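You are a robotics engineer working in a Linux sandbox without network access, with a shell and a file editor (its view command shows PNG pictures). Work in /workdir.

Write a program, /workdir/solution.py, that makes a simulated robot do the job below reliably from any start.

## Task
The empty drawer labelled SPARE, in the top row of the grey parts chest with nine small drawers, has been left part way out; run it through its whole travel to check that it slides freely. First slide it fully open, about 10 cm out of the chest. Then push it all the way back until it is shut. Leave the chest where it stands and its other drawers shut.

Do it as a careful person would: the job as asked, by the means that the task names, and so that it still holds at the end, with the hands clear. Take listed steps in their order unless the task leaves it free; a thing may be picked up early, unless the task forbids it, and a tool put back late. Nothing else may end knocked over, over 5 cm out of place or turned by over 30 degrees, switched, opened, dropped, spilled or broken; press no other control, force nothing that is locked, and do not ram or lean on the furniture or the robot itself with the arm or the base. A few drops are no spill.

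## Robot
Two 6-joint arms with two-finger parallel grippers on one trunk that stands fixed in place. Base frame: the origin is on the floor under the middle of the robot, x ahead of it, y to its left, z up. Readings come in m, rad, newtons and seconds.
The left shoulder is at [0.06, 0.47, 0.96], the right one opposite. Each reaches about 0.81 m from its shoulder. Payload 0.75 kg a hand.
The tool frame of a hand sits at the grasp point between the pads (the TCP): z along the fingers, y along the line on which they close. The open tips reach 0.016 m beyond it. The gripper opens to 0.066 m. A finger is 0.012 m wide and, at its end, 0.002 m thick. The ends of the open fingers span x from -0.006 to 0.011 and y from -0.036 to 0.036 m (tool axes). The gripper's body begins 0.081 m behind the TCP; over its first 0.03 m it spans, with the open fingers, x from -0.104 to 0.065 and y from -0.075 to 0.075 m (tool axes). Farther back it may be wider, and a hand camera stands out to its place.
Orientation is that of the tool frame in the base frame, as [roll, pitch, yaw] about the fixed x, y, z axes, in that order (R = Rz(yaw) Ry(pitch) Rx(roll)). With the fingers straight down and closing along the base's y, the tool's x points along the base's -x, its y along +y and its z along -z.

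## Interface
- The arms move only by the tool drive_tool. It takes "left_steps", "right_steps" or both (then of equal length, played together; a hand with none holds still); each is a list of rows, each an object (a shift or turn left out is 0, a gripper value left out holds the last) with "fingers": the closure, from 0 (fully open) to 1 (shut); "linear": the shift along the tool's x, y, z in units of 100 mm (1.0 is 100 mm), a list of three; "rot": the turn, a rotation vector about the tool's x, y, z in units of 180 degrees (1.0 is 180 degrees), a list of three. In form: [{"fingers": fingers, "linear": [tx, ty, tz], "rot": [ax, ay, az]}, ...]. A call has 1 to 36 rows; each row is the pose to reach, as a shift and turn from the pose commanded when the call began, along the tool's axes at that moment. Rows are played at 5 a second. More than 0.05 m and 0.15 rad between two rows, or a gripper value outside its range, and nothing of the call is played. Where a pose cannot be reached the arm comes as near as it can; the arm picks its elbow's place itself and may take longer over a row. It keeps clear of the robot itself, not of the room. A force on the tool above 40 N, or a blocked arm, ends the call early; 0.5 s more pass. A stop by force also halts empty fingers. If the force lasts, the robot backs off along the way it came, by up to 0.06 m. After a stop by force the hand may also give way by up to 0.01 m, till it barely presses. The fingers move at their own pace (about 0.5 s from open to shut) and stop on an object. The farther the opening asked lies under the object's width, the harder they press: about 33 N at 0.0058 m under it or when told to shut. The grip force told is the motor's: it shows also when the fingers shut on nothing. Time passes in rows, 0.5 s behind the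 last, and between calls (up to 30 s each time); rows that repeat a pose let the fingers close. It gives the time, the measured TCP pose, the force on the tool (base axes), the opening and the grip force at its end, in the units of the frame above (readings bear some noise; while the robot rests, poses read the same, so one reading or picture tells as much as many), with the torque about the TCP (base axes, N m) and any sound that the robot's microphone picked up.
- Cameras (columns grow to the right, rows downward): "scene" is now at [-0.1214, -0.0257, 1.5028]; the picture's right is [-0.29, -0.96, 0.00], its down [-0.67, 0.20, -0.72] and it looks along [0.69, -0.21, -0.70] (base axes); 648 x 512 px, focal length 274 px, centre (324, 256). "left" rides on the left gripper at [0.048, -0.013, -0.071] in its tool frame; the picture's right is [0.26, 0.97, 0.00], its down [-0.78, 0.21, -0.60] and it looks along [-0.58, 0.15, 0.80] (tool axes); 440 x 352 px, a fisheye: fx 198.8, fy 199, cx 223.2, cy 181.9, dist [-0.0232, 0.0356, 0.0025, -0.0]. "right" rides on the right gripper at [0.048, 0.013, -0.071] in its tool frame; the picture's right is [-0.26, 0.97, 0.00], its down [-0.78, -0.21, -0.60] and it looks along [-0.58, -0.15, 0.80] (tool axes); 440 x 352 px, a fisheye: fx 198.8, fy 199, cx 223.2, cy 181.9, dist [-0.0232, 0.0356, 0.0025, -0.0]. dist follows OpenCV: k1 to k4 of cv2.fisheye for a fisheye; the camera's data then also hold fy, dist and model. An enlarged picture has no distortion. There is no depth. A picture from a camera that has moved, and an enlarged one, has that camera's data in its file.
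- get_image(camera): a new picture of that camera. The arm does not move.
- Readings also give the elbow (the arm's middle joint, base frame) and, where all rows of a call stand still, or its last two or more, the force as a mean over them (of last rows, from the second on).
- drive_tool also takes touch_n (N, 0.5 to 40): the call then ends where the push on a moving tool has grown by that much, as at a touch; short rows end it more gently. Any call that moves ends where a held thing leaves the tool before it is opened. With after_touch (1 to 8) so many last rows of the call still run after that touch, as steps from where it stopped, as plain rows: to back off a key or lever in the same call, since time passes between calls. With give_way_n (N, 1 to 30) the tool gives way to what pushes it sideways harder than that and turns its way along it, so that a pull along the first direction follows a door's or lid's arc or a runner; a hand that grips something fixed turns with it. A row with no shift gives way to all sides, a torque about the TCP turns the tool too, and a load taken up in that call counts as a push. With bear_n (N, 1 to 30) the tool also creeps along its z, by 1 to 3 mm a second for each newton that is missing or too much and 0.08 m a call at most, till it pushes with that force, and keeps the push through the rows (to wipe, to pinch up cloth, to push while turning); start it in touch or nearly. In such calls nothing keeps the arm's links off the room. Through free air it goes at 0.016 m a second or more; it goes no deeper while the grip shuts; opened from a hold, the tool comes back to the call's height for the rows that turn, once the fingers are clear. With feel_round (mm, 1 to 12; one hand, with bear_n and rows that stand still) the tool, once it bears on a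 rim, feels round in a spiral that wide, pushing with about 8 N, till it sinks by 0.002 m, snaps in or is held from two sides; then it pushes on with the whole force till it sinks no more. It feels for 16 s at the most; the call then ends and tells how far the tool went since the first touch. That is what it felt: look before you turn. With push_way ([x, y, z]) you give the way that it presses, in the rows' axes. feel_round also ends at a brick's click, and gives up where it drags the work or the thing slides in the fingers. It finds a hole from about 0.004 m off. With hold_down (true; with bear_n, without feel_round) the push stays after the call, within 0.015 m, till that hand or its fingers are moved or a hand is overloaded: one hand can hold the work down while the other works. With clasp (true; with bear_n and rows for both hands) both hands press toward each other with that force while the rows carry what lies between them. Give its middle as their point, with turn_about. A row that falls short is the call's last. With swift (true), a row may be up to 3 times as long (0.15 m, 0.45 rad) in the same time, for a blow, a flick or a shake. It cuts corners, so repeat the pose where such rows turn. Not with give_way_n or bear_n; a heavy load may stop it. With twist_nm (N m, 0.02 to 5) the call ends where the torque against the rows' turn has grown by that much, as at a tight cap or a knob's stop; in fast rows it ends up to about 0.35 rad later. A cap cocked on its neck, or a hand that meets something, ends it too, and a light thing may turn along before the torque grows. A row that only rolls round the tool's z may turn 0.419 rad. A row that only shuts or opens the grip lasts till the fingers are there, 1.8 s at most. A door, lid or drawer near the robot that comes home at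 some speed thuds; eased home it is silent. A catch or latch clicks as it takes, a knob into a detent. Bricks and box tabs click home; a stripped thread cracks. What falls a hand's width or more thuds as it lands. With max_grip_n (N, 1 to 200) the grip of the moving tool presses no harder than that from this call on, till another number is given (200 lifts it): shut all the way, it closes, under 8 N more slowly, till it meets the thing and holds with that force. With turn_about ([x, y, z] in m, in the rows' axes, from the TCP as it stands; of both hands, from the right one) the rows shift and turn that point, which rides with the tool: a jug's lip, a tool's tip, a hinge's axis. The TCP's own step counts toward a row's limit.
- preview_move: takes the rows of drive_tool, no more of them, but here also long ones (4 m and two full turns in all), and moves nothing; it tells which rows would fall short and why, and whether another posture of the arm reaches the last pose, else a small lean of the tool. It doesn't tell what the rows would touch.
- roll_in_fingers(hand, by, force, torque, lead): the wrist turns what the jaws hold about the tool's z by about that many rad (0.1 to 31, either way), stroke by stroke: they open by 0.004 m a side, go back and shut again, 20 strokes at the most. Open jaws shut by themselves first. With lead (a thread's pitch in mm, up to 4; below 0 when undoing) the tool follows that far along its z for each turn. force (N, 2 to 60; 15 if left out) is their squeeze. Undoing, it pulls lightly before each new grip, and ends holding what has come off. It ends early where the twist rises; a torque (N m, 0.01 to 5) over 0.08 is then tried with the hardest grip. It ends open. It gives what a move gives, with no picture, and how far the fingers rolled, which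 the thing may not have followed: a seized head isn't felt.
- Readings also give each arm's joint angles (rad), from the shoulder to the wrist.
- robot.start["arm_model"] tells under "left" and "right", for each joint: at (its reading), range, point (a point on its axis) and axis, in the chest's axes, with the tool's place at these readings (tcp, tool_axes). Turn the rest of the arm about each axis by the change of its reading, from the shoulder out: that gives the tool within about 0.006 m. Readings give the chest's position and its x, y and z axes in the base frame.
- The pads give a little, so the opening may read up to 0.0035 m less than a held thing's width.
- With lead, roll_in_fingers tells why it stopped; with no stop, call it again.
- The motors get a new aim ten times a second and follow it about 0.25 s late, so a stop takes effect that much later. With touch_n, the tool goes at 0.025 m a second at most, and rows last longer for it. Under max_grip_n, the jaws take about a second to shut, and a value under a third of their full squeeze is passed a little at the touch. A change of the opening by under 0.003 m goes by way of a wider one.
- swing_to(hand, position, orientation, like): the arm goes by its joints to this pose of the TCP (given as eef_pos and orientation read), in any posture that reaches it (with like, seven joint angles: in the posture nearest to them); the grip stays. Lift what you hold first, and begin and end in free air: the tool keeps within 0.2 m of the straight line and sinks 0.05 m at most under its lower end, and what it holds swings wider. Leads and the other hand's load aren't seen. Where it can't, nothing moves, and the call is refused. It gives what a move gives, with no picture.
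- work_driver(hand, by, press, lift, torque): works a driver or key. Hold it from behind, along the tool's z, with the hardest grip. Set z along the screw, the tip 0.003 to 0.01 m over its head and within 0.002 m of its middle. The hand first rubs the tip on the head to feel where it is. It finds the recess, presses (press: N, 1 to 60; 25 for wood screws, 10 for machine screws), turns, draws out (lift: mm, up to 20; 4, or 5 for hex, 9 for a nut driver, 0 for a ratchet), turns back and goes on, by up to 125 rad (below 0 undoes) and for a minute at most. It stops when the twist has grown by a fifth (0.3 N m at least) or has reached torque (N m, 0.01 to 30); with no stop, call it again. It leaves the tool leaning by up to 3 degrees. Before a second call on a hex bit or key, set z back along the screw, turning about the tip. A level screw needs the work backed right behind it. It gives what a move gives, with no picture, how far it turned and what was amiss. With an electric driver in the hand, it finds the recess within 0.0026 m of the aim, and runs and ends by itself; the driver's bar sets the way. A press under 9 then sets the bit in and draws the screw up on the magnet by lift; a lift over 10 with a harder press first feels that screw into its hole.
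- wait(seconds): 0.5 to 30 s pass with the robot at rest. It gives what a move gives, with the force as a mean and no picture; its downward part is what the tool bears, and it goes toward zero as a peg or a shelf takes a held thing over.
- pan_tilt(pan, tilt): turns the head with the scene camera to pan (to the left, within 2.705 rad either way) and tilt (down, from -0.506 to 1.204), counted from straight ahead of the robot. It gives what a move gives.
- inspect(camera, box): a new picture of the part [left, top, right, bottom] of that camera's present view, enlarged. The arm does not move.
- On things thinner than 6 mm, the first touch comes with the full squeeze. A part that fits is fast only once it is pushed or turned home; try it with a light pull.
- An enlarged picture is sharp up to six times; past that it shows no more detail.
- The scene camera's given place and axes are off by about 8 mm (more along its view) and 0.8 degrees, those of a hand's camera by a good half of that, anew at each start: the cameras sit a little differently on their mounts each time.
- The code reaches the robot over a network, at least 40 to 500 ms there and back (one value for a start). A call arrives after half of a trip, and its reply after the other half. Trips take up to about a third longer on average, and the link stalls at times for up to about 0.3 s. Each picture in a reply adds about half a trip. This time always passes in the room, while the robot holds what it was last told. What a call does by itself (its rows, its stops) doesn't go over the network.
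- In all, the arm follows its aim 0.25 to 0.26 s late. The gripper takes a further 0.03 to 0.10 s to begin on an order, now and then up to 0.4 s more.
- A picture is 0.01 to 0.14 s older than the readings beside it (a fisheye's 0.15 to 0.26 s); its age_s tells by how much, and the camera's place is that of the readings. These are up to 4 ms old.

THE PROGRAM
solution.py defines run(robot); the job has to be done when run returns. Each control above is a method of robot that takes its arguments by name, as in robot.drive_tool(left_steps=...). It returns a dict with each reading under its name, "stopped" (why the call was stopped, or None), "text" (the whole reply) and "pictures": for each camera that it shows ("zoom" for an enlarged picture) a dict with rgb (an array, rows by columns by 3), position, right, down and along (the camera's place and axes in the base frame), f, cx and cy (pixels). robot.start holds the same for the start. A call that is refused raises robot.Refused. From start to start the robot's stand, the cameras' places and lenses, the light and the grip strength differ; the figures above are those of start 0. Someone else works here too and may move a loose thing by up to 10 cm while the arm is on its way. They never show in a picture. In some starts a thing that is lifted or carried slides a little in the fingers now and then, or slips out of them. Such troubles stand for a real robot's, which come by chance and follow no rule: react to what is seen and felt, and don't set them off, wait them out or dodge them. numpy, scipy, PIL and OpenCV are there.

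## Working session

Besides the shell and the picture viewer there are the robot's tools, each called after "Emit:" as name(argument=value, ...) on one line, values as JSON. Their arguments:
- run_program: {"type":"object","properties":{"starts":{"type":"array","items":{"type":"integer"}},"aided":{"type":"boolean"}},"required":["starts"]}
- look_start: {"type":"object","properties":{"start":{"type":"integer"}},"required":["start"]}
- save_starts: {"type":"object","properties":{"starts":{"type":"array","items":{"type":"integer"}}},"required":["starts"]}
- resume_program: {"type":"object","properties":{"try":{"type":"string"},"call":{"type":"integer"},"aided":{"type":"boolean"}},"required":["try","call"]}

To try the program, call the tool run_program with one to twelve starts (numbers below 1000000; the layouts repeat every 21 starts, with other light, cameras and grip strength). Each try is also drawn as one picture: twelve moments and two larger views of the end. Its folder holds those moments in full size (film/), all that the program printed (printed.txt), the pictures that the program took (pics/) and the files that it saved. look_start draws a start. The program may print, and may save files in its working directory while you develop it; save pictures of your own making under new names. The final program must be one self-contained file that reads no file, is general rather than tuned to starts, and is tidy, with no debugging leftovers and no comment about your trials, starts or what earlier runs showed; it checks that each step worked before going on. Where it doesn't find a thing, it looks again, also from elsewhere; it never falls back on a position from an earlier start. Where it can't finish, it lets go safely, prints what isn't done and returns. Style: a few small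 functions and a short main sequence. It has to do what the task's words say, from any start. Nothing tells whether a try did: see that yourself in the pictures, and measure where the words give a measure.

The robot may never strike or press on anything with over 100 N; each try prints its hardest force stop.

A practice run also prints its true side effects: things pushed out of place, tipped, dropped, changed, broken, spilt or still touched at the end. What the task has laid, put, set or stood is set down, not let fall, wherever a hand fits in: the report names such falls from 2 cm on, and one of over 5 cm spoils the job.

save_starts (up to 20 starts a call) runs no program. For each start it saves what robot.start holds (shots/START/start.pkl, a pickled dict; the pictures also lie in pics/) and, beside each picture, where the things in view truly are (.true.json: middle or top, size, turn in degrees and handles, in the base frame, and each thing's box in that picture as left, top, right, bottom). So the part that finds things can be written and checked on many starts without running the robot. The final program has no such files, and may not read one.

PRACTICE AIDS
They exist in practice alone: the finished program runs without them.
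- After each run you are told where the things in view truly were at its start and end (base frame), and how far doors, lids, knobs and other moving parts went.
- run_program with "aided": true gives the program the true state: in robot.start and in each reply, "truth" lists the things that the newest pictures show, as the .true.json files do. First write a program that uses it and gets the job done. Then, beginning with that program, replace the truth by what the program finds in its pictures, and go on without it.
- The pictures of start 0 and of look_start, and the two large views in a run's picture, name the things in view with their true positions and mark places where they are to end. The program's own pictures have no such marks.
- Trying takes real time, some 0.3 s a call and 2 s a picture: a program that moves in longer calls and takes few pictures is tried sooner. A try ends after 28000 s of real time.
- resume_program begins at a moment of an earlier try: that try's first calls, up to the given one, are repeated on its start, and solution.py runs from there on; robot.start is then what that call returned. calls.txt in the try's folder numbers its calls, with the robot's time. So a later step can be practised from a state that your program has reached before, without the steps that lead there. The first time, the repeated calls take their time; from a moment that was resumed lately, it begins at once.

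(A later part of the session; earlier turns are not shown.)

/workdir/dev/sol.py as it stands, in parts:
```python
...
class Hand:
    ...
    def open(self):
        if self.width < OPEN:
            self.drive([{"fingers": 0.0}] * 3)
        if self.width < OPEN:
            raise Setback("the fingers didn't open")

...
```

Emit:
run_program(starts=[2016,2017,2018,2019,2020,2021,2022,2023,2024,2025,2026,2027])

```text
start 2016: the program ran to its end; ended at 97 s after 78 calls; force stops 0; side effects: none; picture: runs/013_start2016/film.png
truly, at the start (base frame, m): spare drawer middle [0.54, -0.005, 0.913], slid to 0.035 (shut 0.0, open 0.105); cells drawer middle [0.575, 0.09, 0.913], slid to 0.0 (shut 0.0, open 0.105); capacitors drawer middle [0.575, 0.185, 0.913], slid to 0.0 (shut 0.0, open 0.105); resistors drawer middle [0.575, 0.09, 0.857], slid to 0.0 (shut 0.0, open 0.105); parts chest middle [0.58, 0.09, 0.866], turned -90.0 degrees; fuses drawer middle [0.575, 0.185, 0.857], slid to 0.0 (shut 0.0, open 0.105); diodes drawer middle [0.575, -0.005, 0.857], slid to 0.0 (shut 0.0, open 0.105); nuts drawer middle [0.575, 0.09, 0.801], slid to 0.0 (shut 0.0, open 0.105); screws drawer middle [0.575, 0.185, 0.801], slid to 0.0 (shut 0.0, open 0.105); sleeves drawer middle [0.575, -0.005, 0.801], slid to -0.0 (shut 0.0, open 0.105)
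truly, at the end (base frame, m): spare drawer middle [0.575, -0.006, 0.913], slid to -0.0 (shut 0.0, open 0.105); cells drawer middle [0.575, 0.089, 0.913], slid to 0.0 (shut 0.0, open 0.105); capacitors drawer middle [0.575, 0.184, 0.913], slid to 0.0 (shut 0.0, open 0.105); resistors drawer middle [0.575, 0.089, 0.857], slid to 0.0 (shut 0.0, open 0.105); fuses drawer middle [0.575, 0.184, 0.857], slid to 0.0 (shut 0.0, open 0.105); parts chest middle [0.58, 0.089, 0.866], turned -90.0 degrees; diodes drawer middle [0.575, -0.006, 0.857], slid to 0.0 (shut 0.0, open 0.105); nuts drawer middle [0.575, 0.089, 0.801], slid to 0.0 (shut 0.0, open 0.105); screws drawer middle [0.575, 0.184, 0.801], slid to 0.0 (shut 0.0, open 0.105); sleeves drawer middle [0.575, -0.006, 0.801], slid to 0.0 (shut 0.0, open 0.105)
truly, parts that move: spare drawer slides from 0 (shut) to 105 (open) mm: 35 at the start, -0 to 105 on the way, -0 at the end; cells drawer slides from 0 (shut) to 105 (open) mm: 0 at the start, 0 to 0 on the way, 0 at the end; capacitors drawer slides from 0 (shut) to 105 (open) mm: 0 at the start, 0 to 0 on the way, 0 at the end; resistors drawer slides from 0 (shut) to 105 (open) mm: 0 at the start, 0 to 0 on the way, 0 at the end; fuses drawer slides from 0 (shut) to 105 (open) mm: 0 at the start, 0 to 0 on the way, 0 at the end; diodes drawer slides from 0 (shut) to 105 (open) mm: 0 at the start, 0 to 0 on the way, 0 at the end; nuts drawer slides from 0 (shut) to 105 (open) mm: 0 at the start, 0 to 0 on the way, 0 at the end; screws drawer slides from 0 (shut) to 105 (open) mm: 0 at the start, 0 to 0 on the way, 0 at the end
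The drawer is at its stop, 104 mm out.
Done: the drawer was slid fully open and is shut again.

start 2017: the program ran to its end; ended at 103 s after 80 calls; force stops 0; side effects: none; picture: runs/013_start2017/film.png
truly, at the start (base frame, m): spare drawer middle [0.59, 0.045, 0.913], slid to 0.035 (shut 0.0, open 0.105); capacitors drawer middle [0.625, 0.235, 0.913], slid to 0.0 (shut 0.0, open 0.105); cells drawer middle [0.625, 0.14, 0.913], slid to 0.0 (shut 0.0, open 0.105); fuses drawer middle [0.625, 0.235, 0.857], slid to 0.0 (shut 0.0, open 0.105); resistors drawer middle [0.625, 0.14, 0.857], slid to 0.0 (shut 0.0, open 0.105); parts chest middle [0.63, 0.14, 0.866], turned -90.0 degrees; diodes drawer middle [0.625, 0.045, 0.857], slid to 0.0 (shut 0.0, open 0.105); screws drawer middle [0.625, 0.235, 0.801], slid to 0.0 (shut 0.0, open 0.105); nuts drawer middle [0.625, 0.14, 0.801], slid to 0.0 (shut 0.0, open 0.105); sleeves drawer middle [0.625, 0.045, 0.801], slid to -0.0 (shut 0.0, open 0.105); right bench drawer middle [0.631, 0.175, 0.666], slid to 0.0 (shut 0.0, open 0.3)
truly, at the end (base frame, m): spare drawer middle [0.625, 0.044, 0.913], slid to -0.0 (shut 0.0, open 0.105); cells drawer middle [0.625, 0.14, 0.913], slid to 0.0 (shut 0.0, open 0.105); resistors drawer middle [0.625, 0.14, 0.857], slid to 0.0 (shut 0.0, open 0.105); diodes drawer middle [0.625, 0.044, 0.857], slid to 0.0 (shut 0.0, open 0.105); capacitors drawer middle [0.625, 0.235, 0.913], slid to 0.0 (shut 0.0, open 0.105); parts chest middle [0.63, 0.139, 0.866], turned -90.0 degrees; fuses drawer middle [0.625, 0.235, 0.857], slid to 0.0 (shut 0.0, open 0.105); nuts drawer middle [0.625, 0.14, 0.801], slid to 0.0 (shut 0.0, open 0.105); sleeves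 drawer middle [0.625, 0.044, 0.801], slid to 0.0 (shut 0.0, open 0.105); screws drawer middle [0.625, 0.235, 0.801], slid to 0.0 (shut 0.0, open 0.105)
truly, parts that move: spare drawer slides from 0 (shut) to 105 (open) mm: 35 at the start, -0 to 105 on the way, -0 at the end; capacitors drawer slides from 0 (shut) to 105 (open) mm: 0 at the start, 0 to 0 on the way, 0 at the end; cells drawer slides from 0 (shut) to 105 (open) mm: 0 at the start, 0 to 0 on the way, 0 at the end; fuses drawer slides from 0 (shut) to 105 (open) mm: 0 at the start, 0 to 0 on the way, 0 at the end; resistors drawer slides from 0 (shut) to 105 (open) mm: 0 at the start, 0 to 0 on the way, 0 at the end; diodes drawer slides from 0 (shut) to 105 (open) mm: 0 at the start, 0 to 0 on the way, 0 at the end; screws drawer slides from 0 (shut) to 105 (open) mm: 0 at the start, 0 to 0 on the way, 0 at the end; nuts drawer slides from 0 (shut) to 105 (open) mm: 0 at the start, 0 to 0 on the way, 0 at the end
The drawer is at its stop, 104 mm out.
Done: the drawer was slid fully open and is shut again.

start 2018: the program ran to its end; ended at 100 s after 78 calls; force stops 0; side effects: none; picture: runs/013_start2018/film.png
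truly, at the start (base frame, m): spare drawer middle [0.59, -0.005, 0.913], slid to 0.035 (shut 0.0, open 0.105); diodes drawer middle [0.625, -0.005, 0.857], slid to 0.0 (shut 0.0, open 0.105); cells drawer middle [0.625, 0.09, 0.913], slid to 0.0 (shut 0.0, open 0.105); sleeves drawer middle [0.625, -0.005, 0.801], slid to -0.0 (shut 0.0, open 0.105); capacitors drawer middle [0.625, 0.185, 0.913], slid to 0.0 (shut 0.0, open 0.105); resistors drawer middle [0.625, 0.09, 0.857], slid to 0.0 (shut 0.0, open 0.105); fuses drawer middle [0.625, 0.185, 0.857], slid to 0.0 (shut 0.0, open 0.105); parts chest middle [0.63, 0.09, 0.866], turned -90.0 degrees; nuts drawer middle [0.625, 0.09, 0.801], slid to 0.0 (shut 0.0, open 0.105); screws drawer middle [0.625, 0.185, 0.801], slid to 0.0 (shut 0.0, open 0.105)
truly, at the end (base frame, m): spare drawer middle [0.626, -0.006, 0.913], slid to -0.0 (shut 0.0, open 0.105); cells drawer middle [0.625, 0.089, 0.913], slid to 0.0 (shut 0.0, open 0.105); capacitors drawer middle [0.625, 0.185, 0.913], slid to 0.0 (shut 0.0, open 0.105); resistors drawer middle [0.625, 0.089, 0.857], slid to 0.0 (shut 0.0, open 0.105); parts chest middle [0.63, 0.089, 0.866], turned -90.0 degrees; fuses drawer middle [0.625, 0.185, 0.857], slid to 0.0 (shut 0.0, open 0.105); diodes drawer middle [0.626, -0.006, 0.857], slid to 0.0 (shut 0.0, open 0.105); nuts drawer middle [0.625, 0.089, 0.801], slid to 0.0 (shut 0.0, open 0.105); screws drawer middle [0.625, 0.185, 0.801], slid to 0.0 (shut 0.0, open 0.105); sleeves drawer middle [0.626, -0.006, 0.801], slid to 0.0 (shut 0.0, open 0.105)
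truly, parts that move: spare drawer slides from 0 (shut) to 105 (open) mm: 35 at the start, -0 to 105 on the way, -0 at the end; diodes drawer slides from 0 (shut) to 105 (open) mm: 0 at the start, 0 to 0 on the way, 0 at the end; cells drawer slides from 0 (shut) to 105 (open) mm: 0 at the start, 0 to 0 on the way, 0 at the end; sleeves drawer slides from 0 (shut) to 105 (open) mm: -0 at the start, -0 to -0 on the way, 0 at the end; capacitors drawer slides from 0 (shut) to 105 (open) mm: 0 at the start, 0 to 0 on the way, 0 at the end; resistors drawer slides from 0 (shut) to 105 (open) mm: 0 at the start, 0 to 0 on the way, 0 at the end; fuses drawer slides from 0 (shut) to 105 (open) mm: 0 at the start, 0 to 0 on the way, 0 at the end; nuts drawer slides from 0 (shut) to 105 (open) mm: 0 at the start, 0 to 0 on the way, 0 at the end
The drawer is at its stop, 105 mm out.
Done: the drawer was slid fully open and is shut again.

start 2019: the program ran to its end; ended at 93 s after 78 calls; force stops 0; side effects: none; picture: runs/013_start2019/film.png
truly, at the start (base frame, m): spare drawer middle [0.54, -0.005, 0.913], slid to 0.035 (shut 0.0, open 0.105); capacitors drawer middle [0.575, 0.185, 0.913], slid to 0.0 (shut 0.0, open 0.105); cells drawer middle [0.575, 0.09, 0.913], slid to 0.0 (shut 0.0, open 0.105); fuses drawer middle [0.575, 0.185, 0.857], slid to 0.0 (shut 0.0, open 0.105); resistors drawer middle [0.575, 0.09, 0.857], slid to 0.0 (shut 0.0, open 0.105); parts chest middle [0.58, 0.09, 0.866], turned -90.0 degrees; diodes drawer middle [0.575, -0.005, 0.857], slid to 0.0 (shut 0.0, open 0.105); screws drawer middle [0.575, 0.185, 0.801], slid to 0.0 (shut 0.0, open 0.105); nuts drawer middle [0.575, 0.09, 0.801], slid to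 0.0 (shut 0.0, open 0.105); sleeves drawer middle [0.575, -0.005, 0.801], slid to -0.0 (shut 0.0, open 0.105); right bench drawer middle [0.581, 0.125, 0.666], slid to 0.0 (shut 0.0, open 0.3)
truly, at the end (base frame, m): spare drawer middle [0.576, -0.007, 0.913], slid to -0.0 (shut 0.0, open 0.105); cells drawer middle [0.575, 0.088, 0.913], slid to 0.0 (shut 0.0, open 0.105); capacitors drawer middle [0.574, 0.184, 0.913], slid to 0.0 (shut 0.0, open 0.105); resistors drawer middle [0.575, 0.088, 0.857], slid to 0.0 (shut 0.0, open 0.105); fuses drawer middle [0.574, 0.184, 0.857], slid to 0.0 (shut 0.0, open 0.105); parts chest middle [0.58, 0.088, 0.866], turned -90.0 degrees; diodes drawer middle [0.576, -0.007, 0.857], slid to 0.0 (shut 0.0, open 0.105); nuts drawer middle [0.575, 0.088, 0.801], slid to 0.0 (shut 0.0, open 0.105); screws drawer middle [0.574, 0.184, 0.801], slid to 0.0 (shut 0.0, open 0.105); sleeves drawer middle [0.576, -0.007, 0.801], slid to 0.0 (shut 0.0, open 0.105)
truly, parts that move: spare drawer slides from 0 (shut) to 105 (open) mm: 35 at the start, -0 to 105 on the way, -0 at the end; capacitors drawer slides from 0 (shut) to 105 (open) mm: 0 at the start, 0 to 0 on the way, 0 at the end; cells drawer slides from 0 (shut) to 105 (open) mm: 0 at the start, 0 to 0 on the way, 0 at the end; fuses drawer slides from 0 (shut) to 105 (open) mm: 0 at the start, 0 to 0 on the way, 0 at the end; resistors drawer slides from 0 (shut) to 105 (open) mm: 0 at the start, 0 to 0 on the way, 0 at the end; diodes drawer slides from 0 (shut) to 105 (open) mm: 0 at the start, 0 to 0 on the way, 0 at the end; screws drawer slides from 0 (shut) to 105 (open) mm: 0 at the start, 0 to 0 on the way, 0 at the end; nuts drawer slides from 0 (shut) to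 105 (open) mm: 0 at the start, 0 to 0 on the way, 0 at the end
The drawer is at its stop, 104 mm out.
Done: the drawer was slid fully open and is shut again.

start 2020: the program ran to its end; ended at 97 s after 76 calls; force stops 0; side effects: none; picture: runs/013_start2020/film.png
truly, at the start (base frame, m): spare drawer middle [0.59, 0.045, 0.913], slid to 0.035 (shut 0.0, open 0.105); capacitors drawer middle [0.625, 0.235, 0.913], slid to 0.0 (shut 0.0, open 0.105); cells drawer middle [0.625, 0.14, 0.913], slid to 0.0 (shut 0.0, open 0.105); fuses drawer middle [0.625, 0.235, 0.857], slid to 0.0 (shut 0.0, open 0.105); resistors drawer middle [0.625, 0.14, 0.857], slid to 0.0 (shut 0.0, open 0.105); parts chest middle [0.63, 0.14, 0.866], turned -90.0 degrees; diodes drawer middle [0.625, 0.045, 0.857], slid to 0.0 (shut 0.0, open 0.105); screws drawer middle [0.625, 0.235, 0.801], slid to 0.0 (shut 0.0, open 0.105); nuts drawer middle [0.625, 0.14, 0.801], slid to 0.0 (shut 0.0, open 0.105); sleeves drawer middle [0.625, 0.045, 0.801], slid to -0.0 (shut 0.0, open 0.105)
truly, at the end (base frame, m): spare drawer middle [0.625, 0.044, 0.913], slid to -0.0 (shut 0.0, open 0.105); cells drawer middle [0.625, 0.139, 0.913], slid to 0.0 (shut 0.0, open 0.105); resistors drawer middle [0.625, 0.139, 0.857], slid to 0.0 (shut 0.0, open 0.105); diodes drawer middle [0.625, 0.044, 0.857], slid to 0.0 (shut 0.0, open 0.105); capacitors drawer middle [0.625, 0.234, 0.913], slid to 0.0 (shut 0.0, open 0.105); parts chest middle [0.63, 0.139, 0.866], turned -90.0 degrees; fuses drawer middle [0.624, 0.234, 0.857], slid to 0.0 (shut 0.0, open 0.105); nuts drawer middle [0.625, 0.139, 0.801], slid to 0.0 (shut 0.0, open 0.105); sleeves drawer middle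 [0.625, 0.044, 0.801], slid to 0.0 (shut 0.0, open 0.105); screws drawer middle [0.624, 0.234, 0.801], slid to 0.0 (shut 0.0, open 0.105)
truly, parts that move: spare drawer slides from 0 (shut) to 105 (open) mm: 35 at the start, -0 to 105 on the way, -0 at the end; capacitors drawer slides from 0 (shut) to 105 (open) mm: 0 at the start, 0 to 0 on the way, 0 at the end; cells drawer slides from 0 (shut) to 105 (open) mm: 0 at the start, 0 to 0 on the way, 0 at the end; fuses drawer slides from 0 (shut) to 105 (open) mm: 0 at the start, 0 to 0 on the way, 0 at the end; resistors drawer slides from 0 (shut) to 105 (open) mm: 0 at the start, 0 to 0 on the way, 0 at the end; diodes drawer slides from 0 (shut) to 105 (open) mm: 0 at the start, 0 to 0 on the way, 0 at the end; screws drawer slides from 0 (shut) to 105 (open) mm: 0 at the start, 0 to 0 on the way, 0 at the end; nuts drawer slides from 0 (shut) to 105 (open) mm: 0 at the start, 0 to 0 on the way, 0 at the end
The drawer is at its stop, 106 mm out.
Done: the drawer was slid fully open and is shut again.

start 2021: the program ran to its end; ended at 94 s after 80 calls; force stops 0; side effects: none; picture: runs/013_start2021/film.png
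truly, at the start (base frame, m): spare drawer middle [0.59, -0.005, 0.913], slid to 0.035 (shut 0.0, open 0.105); diodes drawer middle [0.625, -0.005, 0.857], slid to 0.0 (shut 0.0, open 0.105); sleeves drawer middle [0.625, -0.005, 0.801], slid to -0.0 (shut 0.0, open 0.105); cells drawer middle [0.625, 0.09, 0.913], slid to 0.0 (shut 0.0, open 0.105); capacitors drawer middle [0.625, 0.185, 0.913], slid to 0.0 (shut 0.0, open 0.105); resistors drawer middle [0.625, 0.09, 0.857], slid to 0.0 (shut 0.0, open 0.105); parts chest middle [0.63, 0.09, 0.866], turned -90.0 degrees; fuses drawer middle [0.625, 0.185, 0.857], slid to 0.0 (shut 0.0, open 0.105); nuts drawer middle [0.625, 0.09, 0.801], slid to 0.0 (shut 0.0, open 0.105)
truly, at the end (base frame, m): spare drawer middle [0.626, -0.006, 0.913], slid to -0.0 (shut 0.0, open 0.105); cells drawer middle [0.625, 0.089, 0.913], slid to 0.0 (shut 0.0, open 0.105); capacitors drawer middle [0.625, 0.184, 0.913], slid to 0.0 (shut 0.0, open 0.105); resistors drawer middle [0.625, 0.089, 0.857], slid to 0.0 (shut 0.0, open 0.105); fuses drawer middle [0.625, 0.184, 0.857], slid to 0.0 (shut 0.0, open 0.105); parts chest middle [0.63, 0.089, 0.866], turned -90.0 degrees; diodes drawer middle [0.626, -0.006, 0.857], slid to 0.0 (shut 0.0, open 0.105); nuts drawer middle [0.625, 0.089, 0.801], slid to 0.0 (shut 0.0, open 0.105); screws drawer middle [0.625, 0.184, 0.801], slid to 0.0 (shut 0.0, open 0.105); sleeves drawer middle [0.626, -0.006, 0.801], slid to 0.0 (shut 0.0, open 0.105)
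truly, parts that move: spare drawer slides from 0 (shut) to 105 (open) mm: 35 at the start, -0 to 105 on the way, -0 at the end; diodes drawer slides from 0 (shut) to 105 (open) mm: 0 at the start, 0 to 0 on the way, 0 at the end; sleeves drawer slides from 0 (shut) to 105 (open) mm: -0 at the start, -0 to -0 on the way, 0 at the end; cells drawer slides from 0 (shut) to 105 (open) mm: 0 at the start, 0 to 0 on the way, 0 at the end; capacitors drawer slides from 0 (shut) to 105 (open) mm: 0 at the start, 0 to 0 on the way, 0 at the end; resistors drawer slides from 0 (shut) to 105 (open) mm: 0 at the start, 0 to 0 on the way, 0 at the end; fuses drawer slides from 0 (shut) to 105 (open) mm: 0 at the start, 0 to 0 on the way, 0 at the end; nuts drawer slides from 0 (shut) to 105 (open) mm: 0 at the start, 0 to 0 on the way, 0 at the end
The drawer is at its stop, 104 mm out.
Done: the drawer was slid fully open and is shut again.

start 2022: the program ran to its end; ended at 103 s after 78 calls; force stops 0; side effects: none; picture: runs/013_start2022/film.png
truly, at the start (base frame, m): spare drawer middle [0.54, -0.005, 0.913], slid to 0.035 (shut 0.0, open 0.105); diodes drawer middle [0.575, -0.005, 0.857], slid to 0.0 (shut 0.0, open 0.105); cells drawer middle [0.575, 0.09, 0.913], slid to 0.0 (shut 0.0, open 0.105); sleeves drawer middle [0.575, -0.005, 0.801], slid to -0.0 (shut 0.0, open 0.105); resistors drawer middle [0.575, 0.09, 0.857], slid to 0.0 (shut 0.0, open 0.105); parts chest middle [0.58, 0.09, 0.866], turned -90.0 degrees; capacitors drawer middle [0.575, 0.185, 0.913], slid to 0.0 (shut 0.0, open 0.105); nuts drawer middle [0.575, 0.09, 0.801], slid to 0.0 (shut 0.0, open 0.105); fuses drawer middle [0.575, 0.185, 0.857], slid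 to 0.0 (shut 0.0, open 0.105); screws drawer middle [0.575, 0.185, 0.801], slid to 0.0 (shut 0.0, open 0.105)
truly, at the end (base frame, m): spare drawer middle [0.575, -0.006, 0.913], slid to -0.0 (shut 0.0, open 0.105); cells drawer middle [0.575, 0.089, 0.913], slid to 0.0 (shut 0.0, open 0.105); capacitors drawer middle [0.575, 0.184, 0.913], slid to 0.0 (shut 0.0, open 0.105); resistors drawer middle [0.575, 0.089, 0.857], slid to 0.0 (shut 0.0, open 0.105); parts chest middle [0.58, 0.089, 0.866], turned -90.0 degrees; fuses drawer middle [0.575, 0.184, 0.857], slid to 0.0 (shut 0.0, open 0.105); diodes drawer middle [0.575, -0.006, 0.857], slid to 0.0 (shut 0.0, open 0.105); nuts drawer middle [0.575, 0.089, 0.801], slid to 0.0 (shut 0.0, open 0.105); screws drawer middle [0.575, 0.184, 0.801], slid to 0.0 (shut 0.0, open 0.105); sleeves drawer middle [0.575, -0.006, 0.801], slid to 0.0 (shut 0.0, open 0.105)
truly, parts that move: spare drawer slides from 0 (shut) to 105 (open) mm: 35 at the start, -0 to 105 on the way, -0 at the end; diodes drawer slides from 0 (shut) to 105 (open) mm: 0 at the start, 0 to 0 on the way, 0 at the end; cells drawer slides from 0 (shut) to 105 (open) mm: 0 at the start, 0 to 0 on the way, 0 at the end; sleeves drawer slides from 0 (shut) to 105 (open) mm: -0 at the start, -0 to -0 on the way, 0 at the end; resistors drawer slides from 0 (shut) to 105 (open) mm: 0 at the start, 0 to 0 on the way, 0 at the end; capacitors drawer slides from 0 (shut) to 105 (open) mm: 0 at the start, 0 to 0 on the way, 0 at the end; nuts drawer slides from 0 (shut) to 105 (open) mm: 0 at the start, 0 to 0 on the way, 0 at the end; fuses drawer slides from 0 (shut) to 105 (open) mm: 0 at the start, 0 to 0 on the way, 0 at the end
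The drawer is at its stop, 104 mm out.
Done: the drawer was slid fully open and is shut again.

start 2023: the program ran to its end; ended at 73 s after 78 calls; force stops 0; side effects: none; picture: runs/013_start2023/film.png
truly, at the start (base frame, m): spare drawer middle [0.59, 0.045, 0.913], slid to 0.035 (shut 0.0, open 0.105); cells drawer middle [0.625, 0.14, 0.913], slid to 0.0 (shut 0.0, open 0.105); capacitors drawer middle [0.625, 0.235, 0.913], slid to 0.0 (shut 0.0, open 0.105); resistors drawer middle [0.625, 0.14, 0.857], slid to 0.0 (shut 0.0, open 0.105); fuses drawer middle [0.625, 0.235, 0.857], slid to 0.0 (shut 0.0, open 0.105); parts chest middle [0.63, 0.14, 0.866], turned -90.0 degrees; diodes drawer middle [0.625, 0.045, 0.857], slid to 0.0 (shut 0.0, open 0.105); nuts drawer middle [0.625, 0.14, 0.801], slid to 0.0 (shut 0.0, open 0.105); screws drawer middle [0.625, 0.235, 0.801], slid to 0.0 (shut 0.0, open 0.105); sleeves drawer middle [0.625, 0.045, 0.801], slid to -0.0 (shut 0.0, open 0.105); right bench drawer middle [0.631, 0.175, 0.666], slid to 0.0 (shut 0.0, open 0.3)
truly, at the end (base frame, m): spare drawer middle [0.626, 0.043, 0.913], slid to -0.0 (shut 0.0, open 0.105); cells drawer middle [0.625, 0.138, 0.913], slid to 0.0 (shut 0.0, open 0.105); resistors drawer middle [0.625, 0.138, 0.857], slid to 0.0 (shut 0.0, open 0.105); capacitors drawer middle [0.625, 0.234, 0.913], slid to 0.0 (shut 0.0, open 0.105); diodes drawer middle [0.626, 0.043, 0.857], slid to 0.0 (shut 0.0, open 0.105); parts chest middle [0.63, 0.138, 0.866], turned -90.0 degrees; fuses drawer middle [0.625, 0.234, 0.857], slid to 0.0 (shut 0.0, open 0.105); nuts drawer middle [0.625, 0.138, 0.801], slid to 0.0 (shut 0.0, open 0.105);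 sleeves drawer middle [0.626, 0.043, 0.801], slid to 0.0 (shut 0.0, open 0.105); screws drawer middle [0.625, 0.234, 0.801], slid to 0.0 (shut 0.0, open 0.105)
truly, parts that move: spare drawer slides from 0 (shut) to 105 (open) mm: 35 at the start, -0 to 105 on the way, -0 at the end; cells drawer slides from 0 (shut) to 105 (open) mm: 0 at the start, 0 to 0 on the way, 0 at the end; capacitors drawer slides from 0 (shut) to 105 (open) mm: 0 at the start, 0 to 0 on the way, 0 at the end; resistors drawer slides from 0 (shut) to 105 (open) mm: 0 at the start, 0 to 0 on the way, 0 at the end; fuses drawer slides from 0 (shut) to 105 (open) mm: 0 at the start, 0 to 0 on the way, 0 at the end; diodes drawer slides from 0 (shut) to 105 (open) mm: 0 at the start, 0 to 0 on the way, 0 at the end; nuts drawer slides from 0 (shut) to 105 (open) mm: 0 at the start, 0 to 0 on the way, 0 at the end; screws drawer slides from 0 (shut) to 105 (open) mm: 0 at the start, 0 to 0 on the way, 0 at the end
The drawer is at its stop, 105 mm out.
Done: the drawer was slid fully open and is shut again.

start 2024: the program ran to its end; ended at 84 s after 78 calls; force stops 0; side effects: none; picture: runs/013_start2024/film.png
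truly, at the start (base frame, m): spare drawer middle [0.59, -0.005, 0.913], slid to 0.035 (shut 0.0, open 0.105); diodes drawer middle [0.625, -0.005, 0.857], slid to 0.0 (shut 0.0, open 0.105); cells drawer middle [0.625, 0.09, 0.913], slid to 0.0 (shut 0.0, open 0.105); sleeves drawer middle [0.625, -0.005, 0.801], slid to -0.0 (shut 0.0, open 0.105); resistors drawer middle [0.625, 0.09, 0.857], slid to 0.0 (shut 0.0, open 0.105); capacitors drawer middle [0.625, 0.185, 0.913], slid to 0.0 (shut 0.0, open 0.105); parts chest middle [0.63, 0.09, 0.866], turned -90.0 degrees; nuts drawer middle [0.625, 0.09, 0.801], slid to 0.0 (shut 0.0, open 0.105); fuses drawer middle [0.625, 0.185, 0.857], slid to 0.0 (shut 0.0, open 0.105)
truly, at the end (base frame, m): spare drawer middle [0.625, -0.006, 0.913], slid to -0.0 (shut 0.0, open 0.105); cells drawer middle [0.625, 0.089, 0.913], slid to 0.0 (shut 0.0, open 0.105); capacitors drawer middle [0.624, 0.185, 0.913], slid to 0.0 (shut 0.0, open 0.105); resistors drawer middle [0.625, 0.089, 0.857], slid to 0.0 (shut 0.0, open 0.105); fuses drawer middle [0.624, 0.185, 0.857], slid to 0.0 (shut 0.0, open 0.105); parts chest middle [0.629, 0.089, 0.866], turned -90.0 degrees; diodes drawer middle [0.625, -0.006, 0.857], slid to 0.0 (shut 0.0, open 0.105); nuts drawer middle [0.625, 0.089, 0.801], slid to 0.0 (shut 0.0, open 0.105); screws drawer middle [0.624, 0.185, 0.801], slid to 0.0 (shut 0.0, open 0.105); sleeves drawer middle [0.625, -0.006, 0.801], slid to 0.0 (shut 0.0, open 0.105)
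truly, parts that move: spare drawer slides from 0 (shut) to 105 (open) mm: 35 at the start, -0 to 105 on the way, -0 at the end; diodes drawer slides from 0 (shut) to 105 (open) mm: 0 at the start, 0 to 0 on the way, 0 at the end; cells drawer slides from 0 (shut) to 105 (open) mm: 0 at the start, 0 to 0 on the way, 0 at the end; sleeves drawer slides from 0 (shut) to 105 (open) mm: -0 at the start, -0 to -0 on the way, 0 at the end; resistors drawer slides from 0 (shut) to 105 (open) mm: 0 at the start, 0 to 0 on the way, 0 at the end; capacitors drawer slides from 0 (shut) to 105 (open) mm: 0 at the start, 0 to 0 on the way, 0 at the end; nuts drawer slides from 0 (shut) to 105 (open) mm: 0 at the start, 0 to 0 on the way, 0 at the end; fuses drawer slides from 0 (shut) to 105 (open) mm: 0 at the start, 0 to 0 on the way, 0 at the end
The drawer is at its stop, 105 mm out.
Done: the drawer was slid fully open and is shut again.

start 2025: the program ran to its end; ended at 73 s after 80 calls; force stops 0; side effects: none; picture: runs/013_start2025/film.png
truly, at the start (base frame, m): spare drawer middle [0.54, -0.005, 0.913], slid to 0.035 (shut 0.0, open 0.105); cells drawer middle [0.575, 0.09, 0.913], slid to 0.0 (shut 0.0, open 0.105); capacitors drawer middle [0.575, 0.185, 0.913], slid to 0.0 (shut 0.0, open 0.105); resistors drawer middle [0.575, 0.09, 0.857], slid to 0.0 (shut 0.0, open 0.105); fuses drawer middle [0.575, 0.185, 0.857], slid to 0.0 (shut 0.0, open 0.105); parts chest middle [0.58, 0.09, 0.866], turned -90.0 degrees; diodes drawer middle [0.575, -0.005, 0.857], slid to 0.0 (shut 0.0, open 0.105); nuts drawer middle [0.575, 0.09, 0.801], slid to 0.0 (shut 0.0, open 0.105); screws drawer middle [0.575, 0.185, 0.801], slid to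 0.0 (shut 0.0, open 0.105); sleeves drawer middle [0.575, -0.005, 0.801], slid to -0.0 (shut 0.0, open 0.105)
truly, at the end (base frame, m): spare drawer middle [0.576, -0.007, 0.913], slid to -0.0 (shut 0.0, open 0.105); cells drawer middle [0.576, 0.089, 0.913], slid to 0.0 (shut 0.0, open 0.105); capacitors drawer middle [0.575, 0.184, 0.913], slid to 0.0 (shut 0.0, open 0.105); resistors drawer middle [0.576, 0.089, 0.857], slid to 0.0 (shut 0.0, open 0.105); fuses drawer middle [0.575, 0.184, 0.857], slid to 0.0 (shut 0.0, open 0.105); parts chest middle [0.58, 0.089, 0.866], turned -90.0 degrees; diodes drawer middle [0.576, -0.007, 0.857], slid to 0.0 (shut 0.0, open 0.105); nuts drawer middle [0.576, 0.089, 0.801], slid to 0.0 (shut 0.0, open 0.105); screws drawer middle [0.575, 0.184, 0.801], slid to 0.0 (shut 0.0, open 0.105); sleeves drawer middle [0.576, -0.007, 0.801], slid to 0.0 (shut 0.0, open 0.105)
truly, parts that move: spare drawer slides from 0 (shut) to 105 (open) mm: 35 at the start, -0 to 105 on the way, -0 at the end; cells drawer slides from 0 (shut) to 105 (open) mm: 0 at the start, 0 to 0 on the way, 0 at the end; capacitors drawer slides from 0 (shut) to 105 (open) mm: 0 at the start, 0 to 0 on the way, 0 at the end; resistors drawer slides from 0 (shut) to 105 (open) mm: 0 at the start, 0 to 0 on the way, 0 at the end; fuses drawer slides from 0 (shut) to 105 (open) mm: 0 at the start, 0 to 0 on the way, 0 at the end; diodes drawer slides from 0 (shut) to 105 (open) mm: 0 at the start, 0 to 0 on the way, 0 at the end; nuts drawer slides from 0 (shut) to 105 (open) mm: 0 at the start, 0 to 0 on the way, 0 at the end; screws drawer slides from 0 (shut) to 105 (open) mm: 0 at the start, 0 to 0 on the way, 0 at the end
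The drawer is at its stop, 104 mm out.
Done: the drawer was slid fully open and is shut again.

start 2026: the program ran to its end; ended at 88 s after 80 calls; force stops 0; side effects: none; picture: runs/013_start2026/film.png
truly, at the start (base frame, m): spare drawer middle [0.59, 0.045, 0.913], slid to 0.035 (shut 0.0, open 0.105); cells drawer middle [0.625, 0.14, 0.913], slid to 0.0 (shut 0.0, open 0.105); capacitors drawer middle [0.625, 0.235, 0.913], slid to 0.0 (shut 0.0, open 0.105); resistors drawer middle [0.625, 0.14, 0.857], slid to 0.0 (shut 0.0, open 0.105); fuses drawer middle [0.625, 0.235, 0.857], slid to 0.0 (shut 0.0, open 0.105); parts chest middle [0.63, 0.14, 0.866], turned -90.0 degrees; diodes drawer middle [0.625, 0.045, 0.857], slid to 0.0 (shut 0.0, open 0.105); nuts drawer middle [0.625, 0.14, 0.801], slid to 0.0 (shut 0.0, open 0.105); screws drawer middle [0.625, 0.235, 0.801], slid to 0.0 (shut 0.0, open 0.105); sleeves drawer middle [0.625, 0.045, 0.801], slid to -0.0 (shut 0.0, open 0.105)
truly, at the end (base frame, m): spare drawer middle [0.625, 0.044, 0.913], slid to -0.0 (shut 0.0, open 0.105); cells drawer middle [0.625, 0.139, 0.913], slid to 0.0 (shut 0.0, open 0.105); resistors drawer middle [0.625, 0.139, 0.857], slid to 0.0 (shut 0.0, open 0.105); diodes drawer middle [0.625, 0.044, 0.857], slid to 0.0 (shut 0.0, open 0.105); capacitors drawer middle [0.625, 0.234, 0.913], slid to 0.0 (shut 0.0, open 0.105); parts chest middle [0.63, 0.139, 0.866], turned -90.0 degrees; fuses drawer middle [0.625, 0.234, 0.857], slid to 0.0 (shut 0.0, open 0.105); nuts drawer middle [0.625, 0.139, 0.801], slid to 0.0 (shut 0.0, open 0.105); sleeves drawer middle [0.625, 0.044, 0.801], slid to 0.0 (shut 0.0, open 0.105); screws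 drawer middle [0.625, 0.234, 0.801], slid to 0.0 (shut 0.0, open 0.105)
truly, parts that move: spare drawer slides from 0 (shut) to 105 (open) mm: 35 at the start, -0 to 105 on the way, -0 at the end; cells drawer slides from 0 (shut) to 105 (open) mm: 0 at the start, 0 to 0 on the way, 0 at the end; capacitors drawer slides from 0 (shut) to 105 (open) mm: 0 at the start, 0 to 0 on the way, 0 at the end; resistors drawer slides from 0 (shut) to 105 (open) mm: 0 at the start, 0 to 0 on the way, 0 at the end; fuses drawer slides from 0 (shut) to 105 (open) mm: 0 at the start, 0 to 0 on the way, 0 at the end; diodes drawer slides from 0 (shut) to 105 (open) mm: 0 at the start, 0 to 0 on the way, 0 at the end; nuts drawer slides from 0 (shut) to 105 (open) mm: 0 at the start, 0 to 0 on the way, 0 at the end; screws drawer slides from 0 (shut) to 105 (open) mm: 0 at the start, 0 to 0 on the way, 0 at the end
The drawer is at its stop, 104 mm out.
Done: the drawer was slid fully open and is shut again.

start 2027: the program ran to its end; ended at 76 s after 78 calls; force stops 0; side effects: none; picture: runs/013_start2027/film.png
truly, at the start (base frame, m): spare drawer middle [0.59, -0.005, 0.913], slid to 0.035 (shut 0.0, open 0.105); capacitors drawer middle [0.625, 0.185, 0.913], slid to 0.0 (shut 0.0, open 0.105); cells drawer middle [0.625, 0.09, 0.913], slid to 0.0 (shut 0.0, open 0.105); fuses drawer middle [0.625, 0.185, 0.857], slid to 0.0 (shut 0.0, open 0.105); resistors drawer middle [0.625, 0.09, 0.857], slid to 0.0 (shut 0.0, open 0.105); parts chest middle [0.63, 0.09, 0.866], turned -90.0 degrees; diodes drawer middle [0.625, -0.005, 0.857], slid to 0.0 (shut 0.0, open 0.105); screws drawer middle [0.625, 0.185, 0.801], slid to 0.0 (shut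 0.0, open 0.105); nuts drawer middle [0.625, 0.09, 0.801], slid to 0.0 (shut 0.0, open 0.105); sleeves drawer middle [0.625, -0.005, 0.801], slid to -0.0 (shut 0.0, open 0.105)
truly, at the end (base frame, m): spare drawer middle [0.627, -0.006, 0.913], slid to -0.0 (shut 0.0, open 0.105); cells drawer middle [0.626, 0.089, 0.913], slid to 0.0 (shut 0.0, open 0.105); capacitors drawer middle [0.625, 0.184, 0.913], slid to 0.0 (shut 0.0, open 0.105); resistors drawer middle [0.626, 0.089, 0.857], slid to 0.0 (shut 0.0, open 0.105); parts chest middle [0.631, 0.089, 0.866], turned -90.0 degrees; fuses drawer middle [0.625, 0.184, 0.857], slid to 0.0 (shut 0.0, open 0.105); diodes drawer middle [0.627, -0.006, 0.857], slid to 0.0 (shut 0.0, open 0.105); nuts drawer middle [0.626, 0.089, 0.801], slid to 0.0 (shut 0.0, open 0.105); screws drawer middle [0.625, 0.184, 0.801], slid to 0.0 (shut 0.0, open 0.105); sleeves drawer middle [0.627, -0.006, 0.801], slid to 0.0 (shut 0.0, open 0.105)
truly, parts that move: spare drawer slides from 0 (shut) to 105 (open) mm: 35 at the start, -0 to 105 on the way, -0 at the end; capacitors drawer slides from 0 (shut) to 105 (open) mm: 0 at the start, 0 to 0 on the way, 0 at the end; cells drawer slides from 0 (shut) to 105 (open) mm: 0 at the start, 0 to 0 on the way, 0 at the end; fuses drawer slides from 0 (shut) to 105 (open) mm: 0 at the start, 0 to 0 on the way, 0 at the end; resistors drawer slides from 0 (shut) to 105 (open) mm: 0 at the start, 0 to 0 on the way, 0 at the end; diodes drawer slides from 0 (shut) to 105 (open) mm: 0 at the start, 0 to 0 on the way, 0 at the end; screws drawer slides from 0 (shut) to 105 (open) mm: 0 at the start, 0 to 0 on the way, 0 at the end; nuts drawer slides from 0 (shut) to 105 (open) mm: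 0 at the start, 0 to 0 on the way, 0 at the end
The drawer is at its stop, 105 mm out.
Done: the drawer was slid fully open and is shut again.
```

```bash
cd /workdir && python3 - <<'E'
import glob,json,numpy as np
from PIL import Image
fs=sorted(glob.glob('runs/013_start2027/pics/*_zoom.png'))
x=[json.load(open(f[:-3]+'json'))['position'][0] for f in fs]
k=9+int(np.argmin(x[9:-1]))
ims=[Image.open(fs[i]).convert('RGB').rotate(180).resize((330,330)) for i in (0,k,len(fs)-2,len(fs)-1)]
Image.fromarray(np.hstack(ims)).save('dev/o.png')
E
```

```text
(no output)
```

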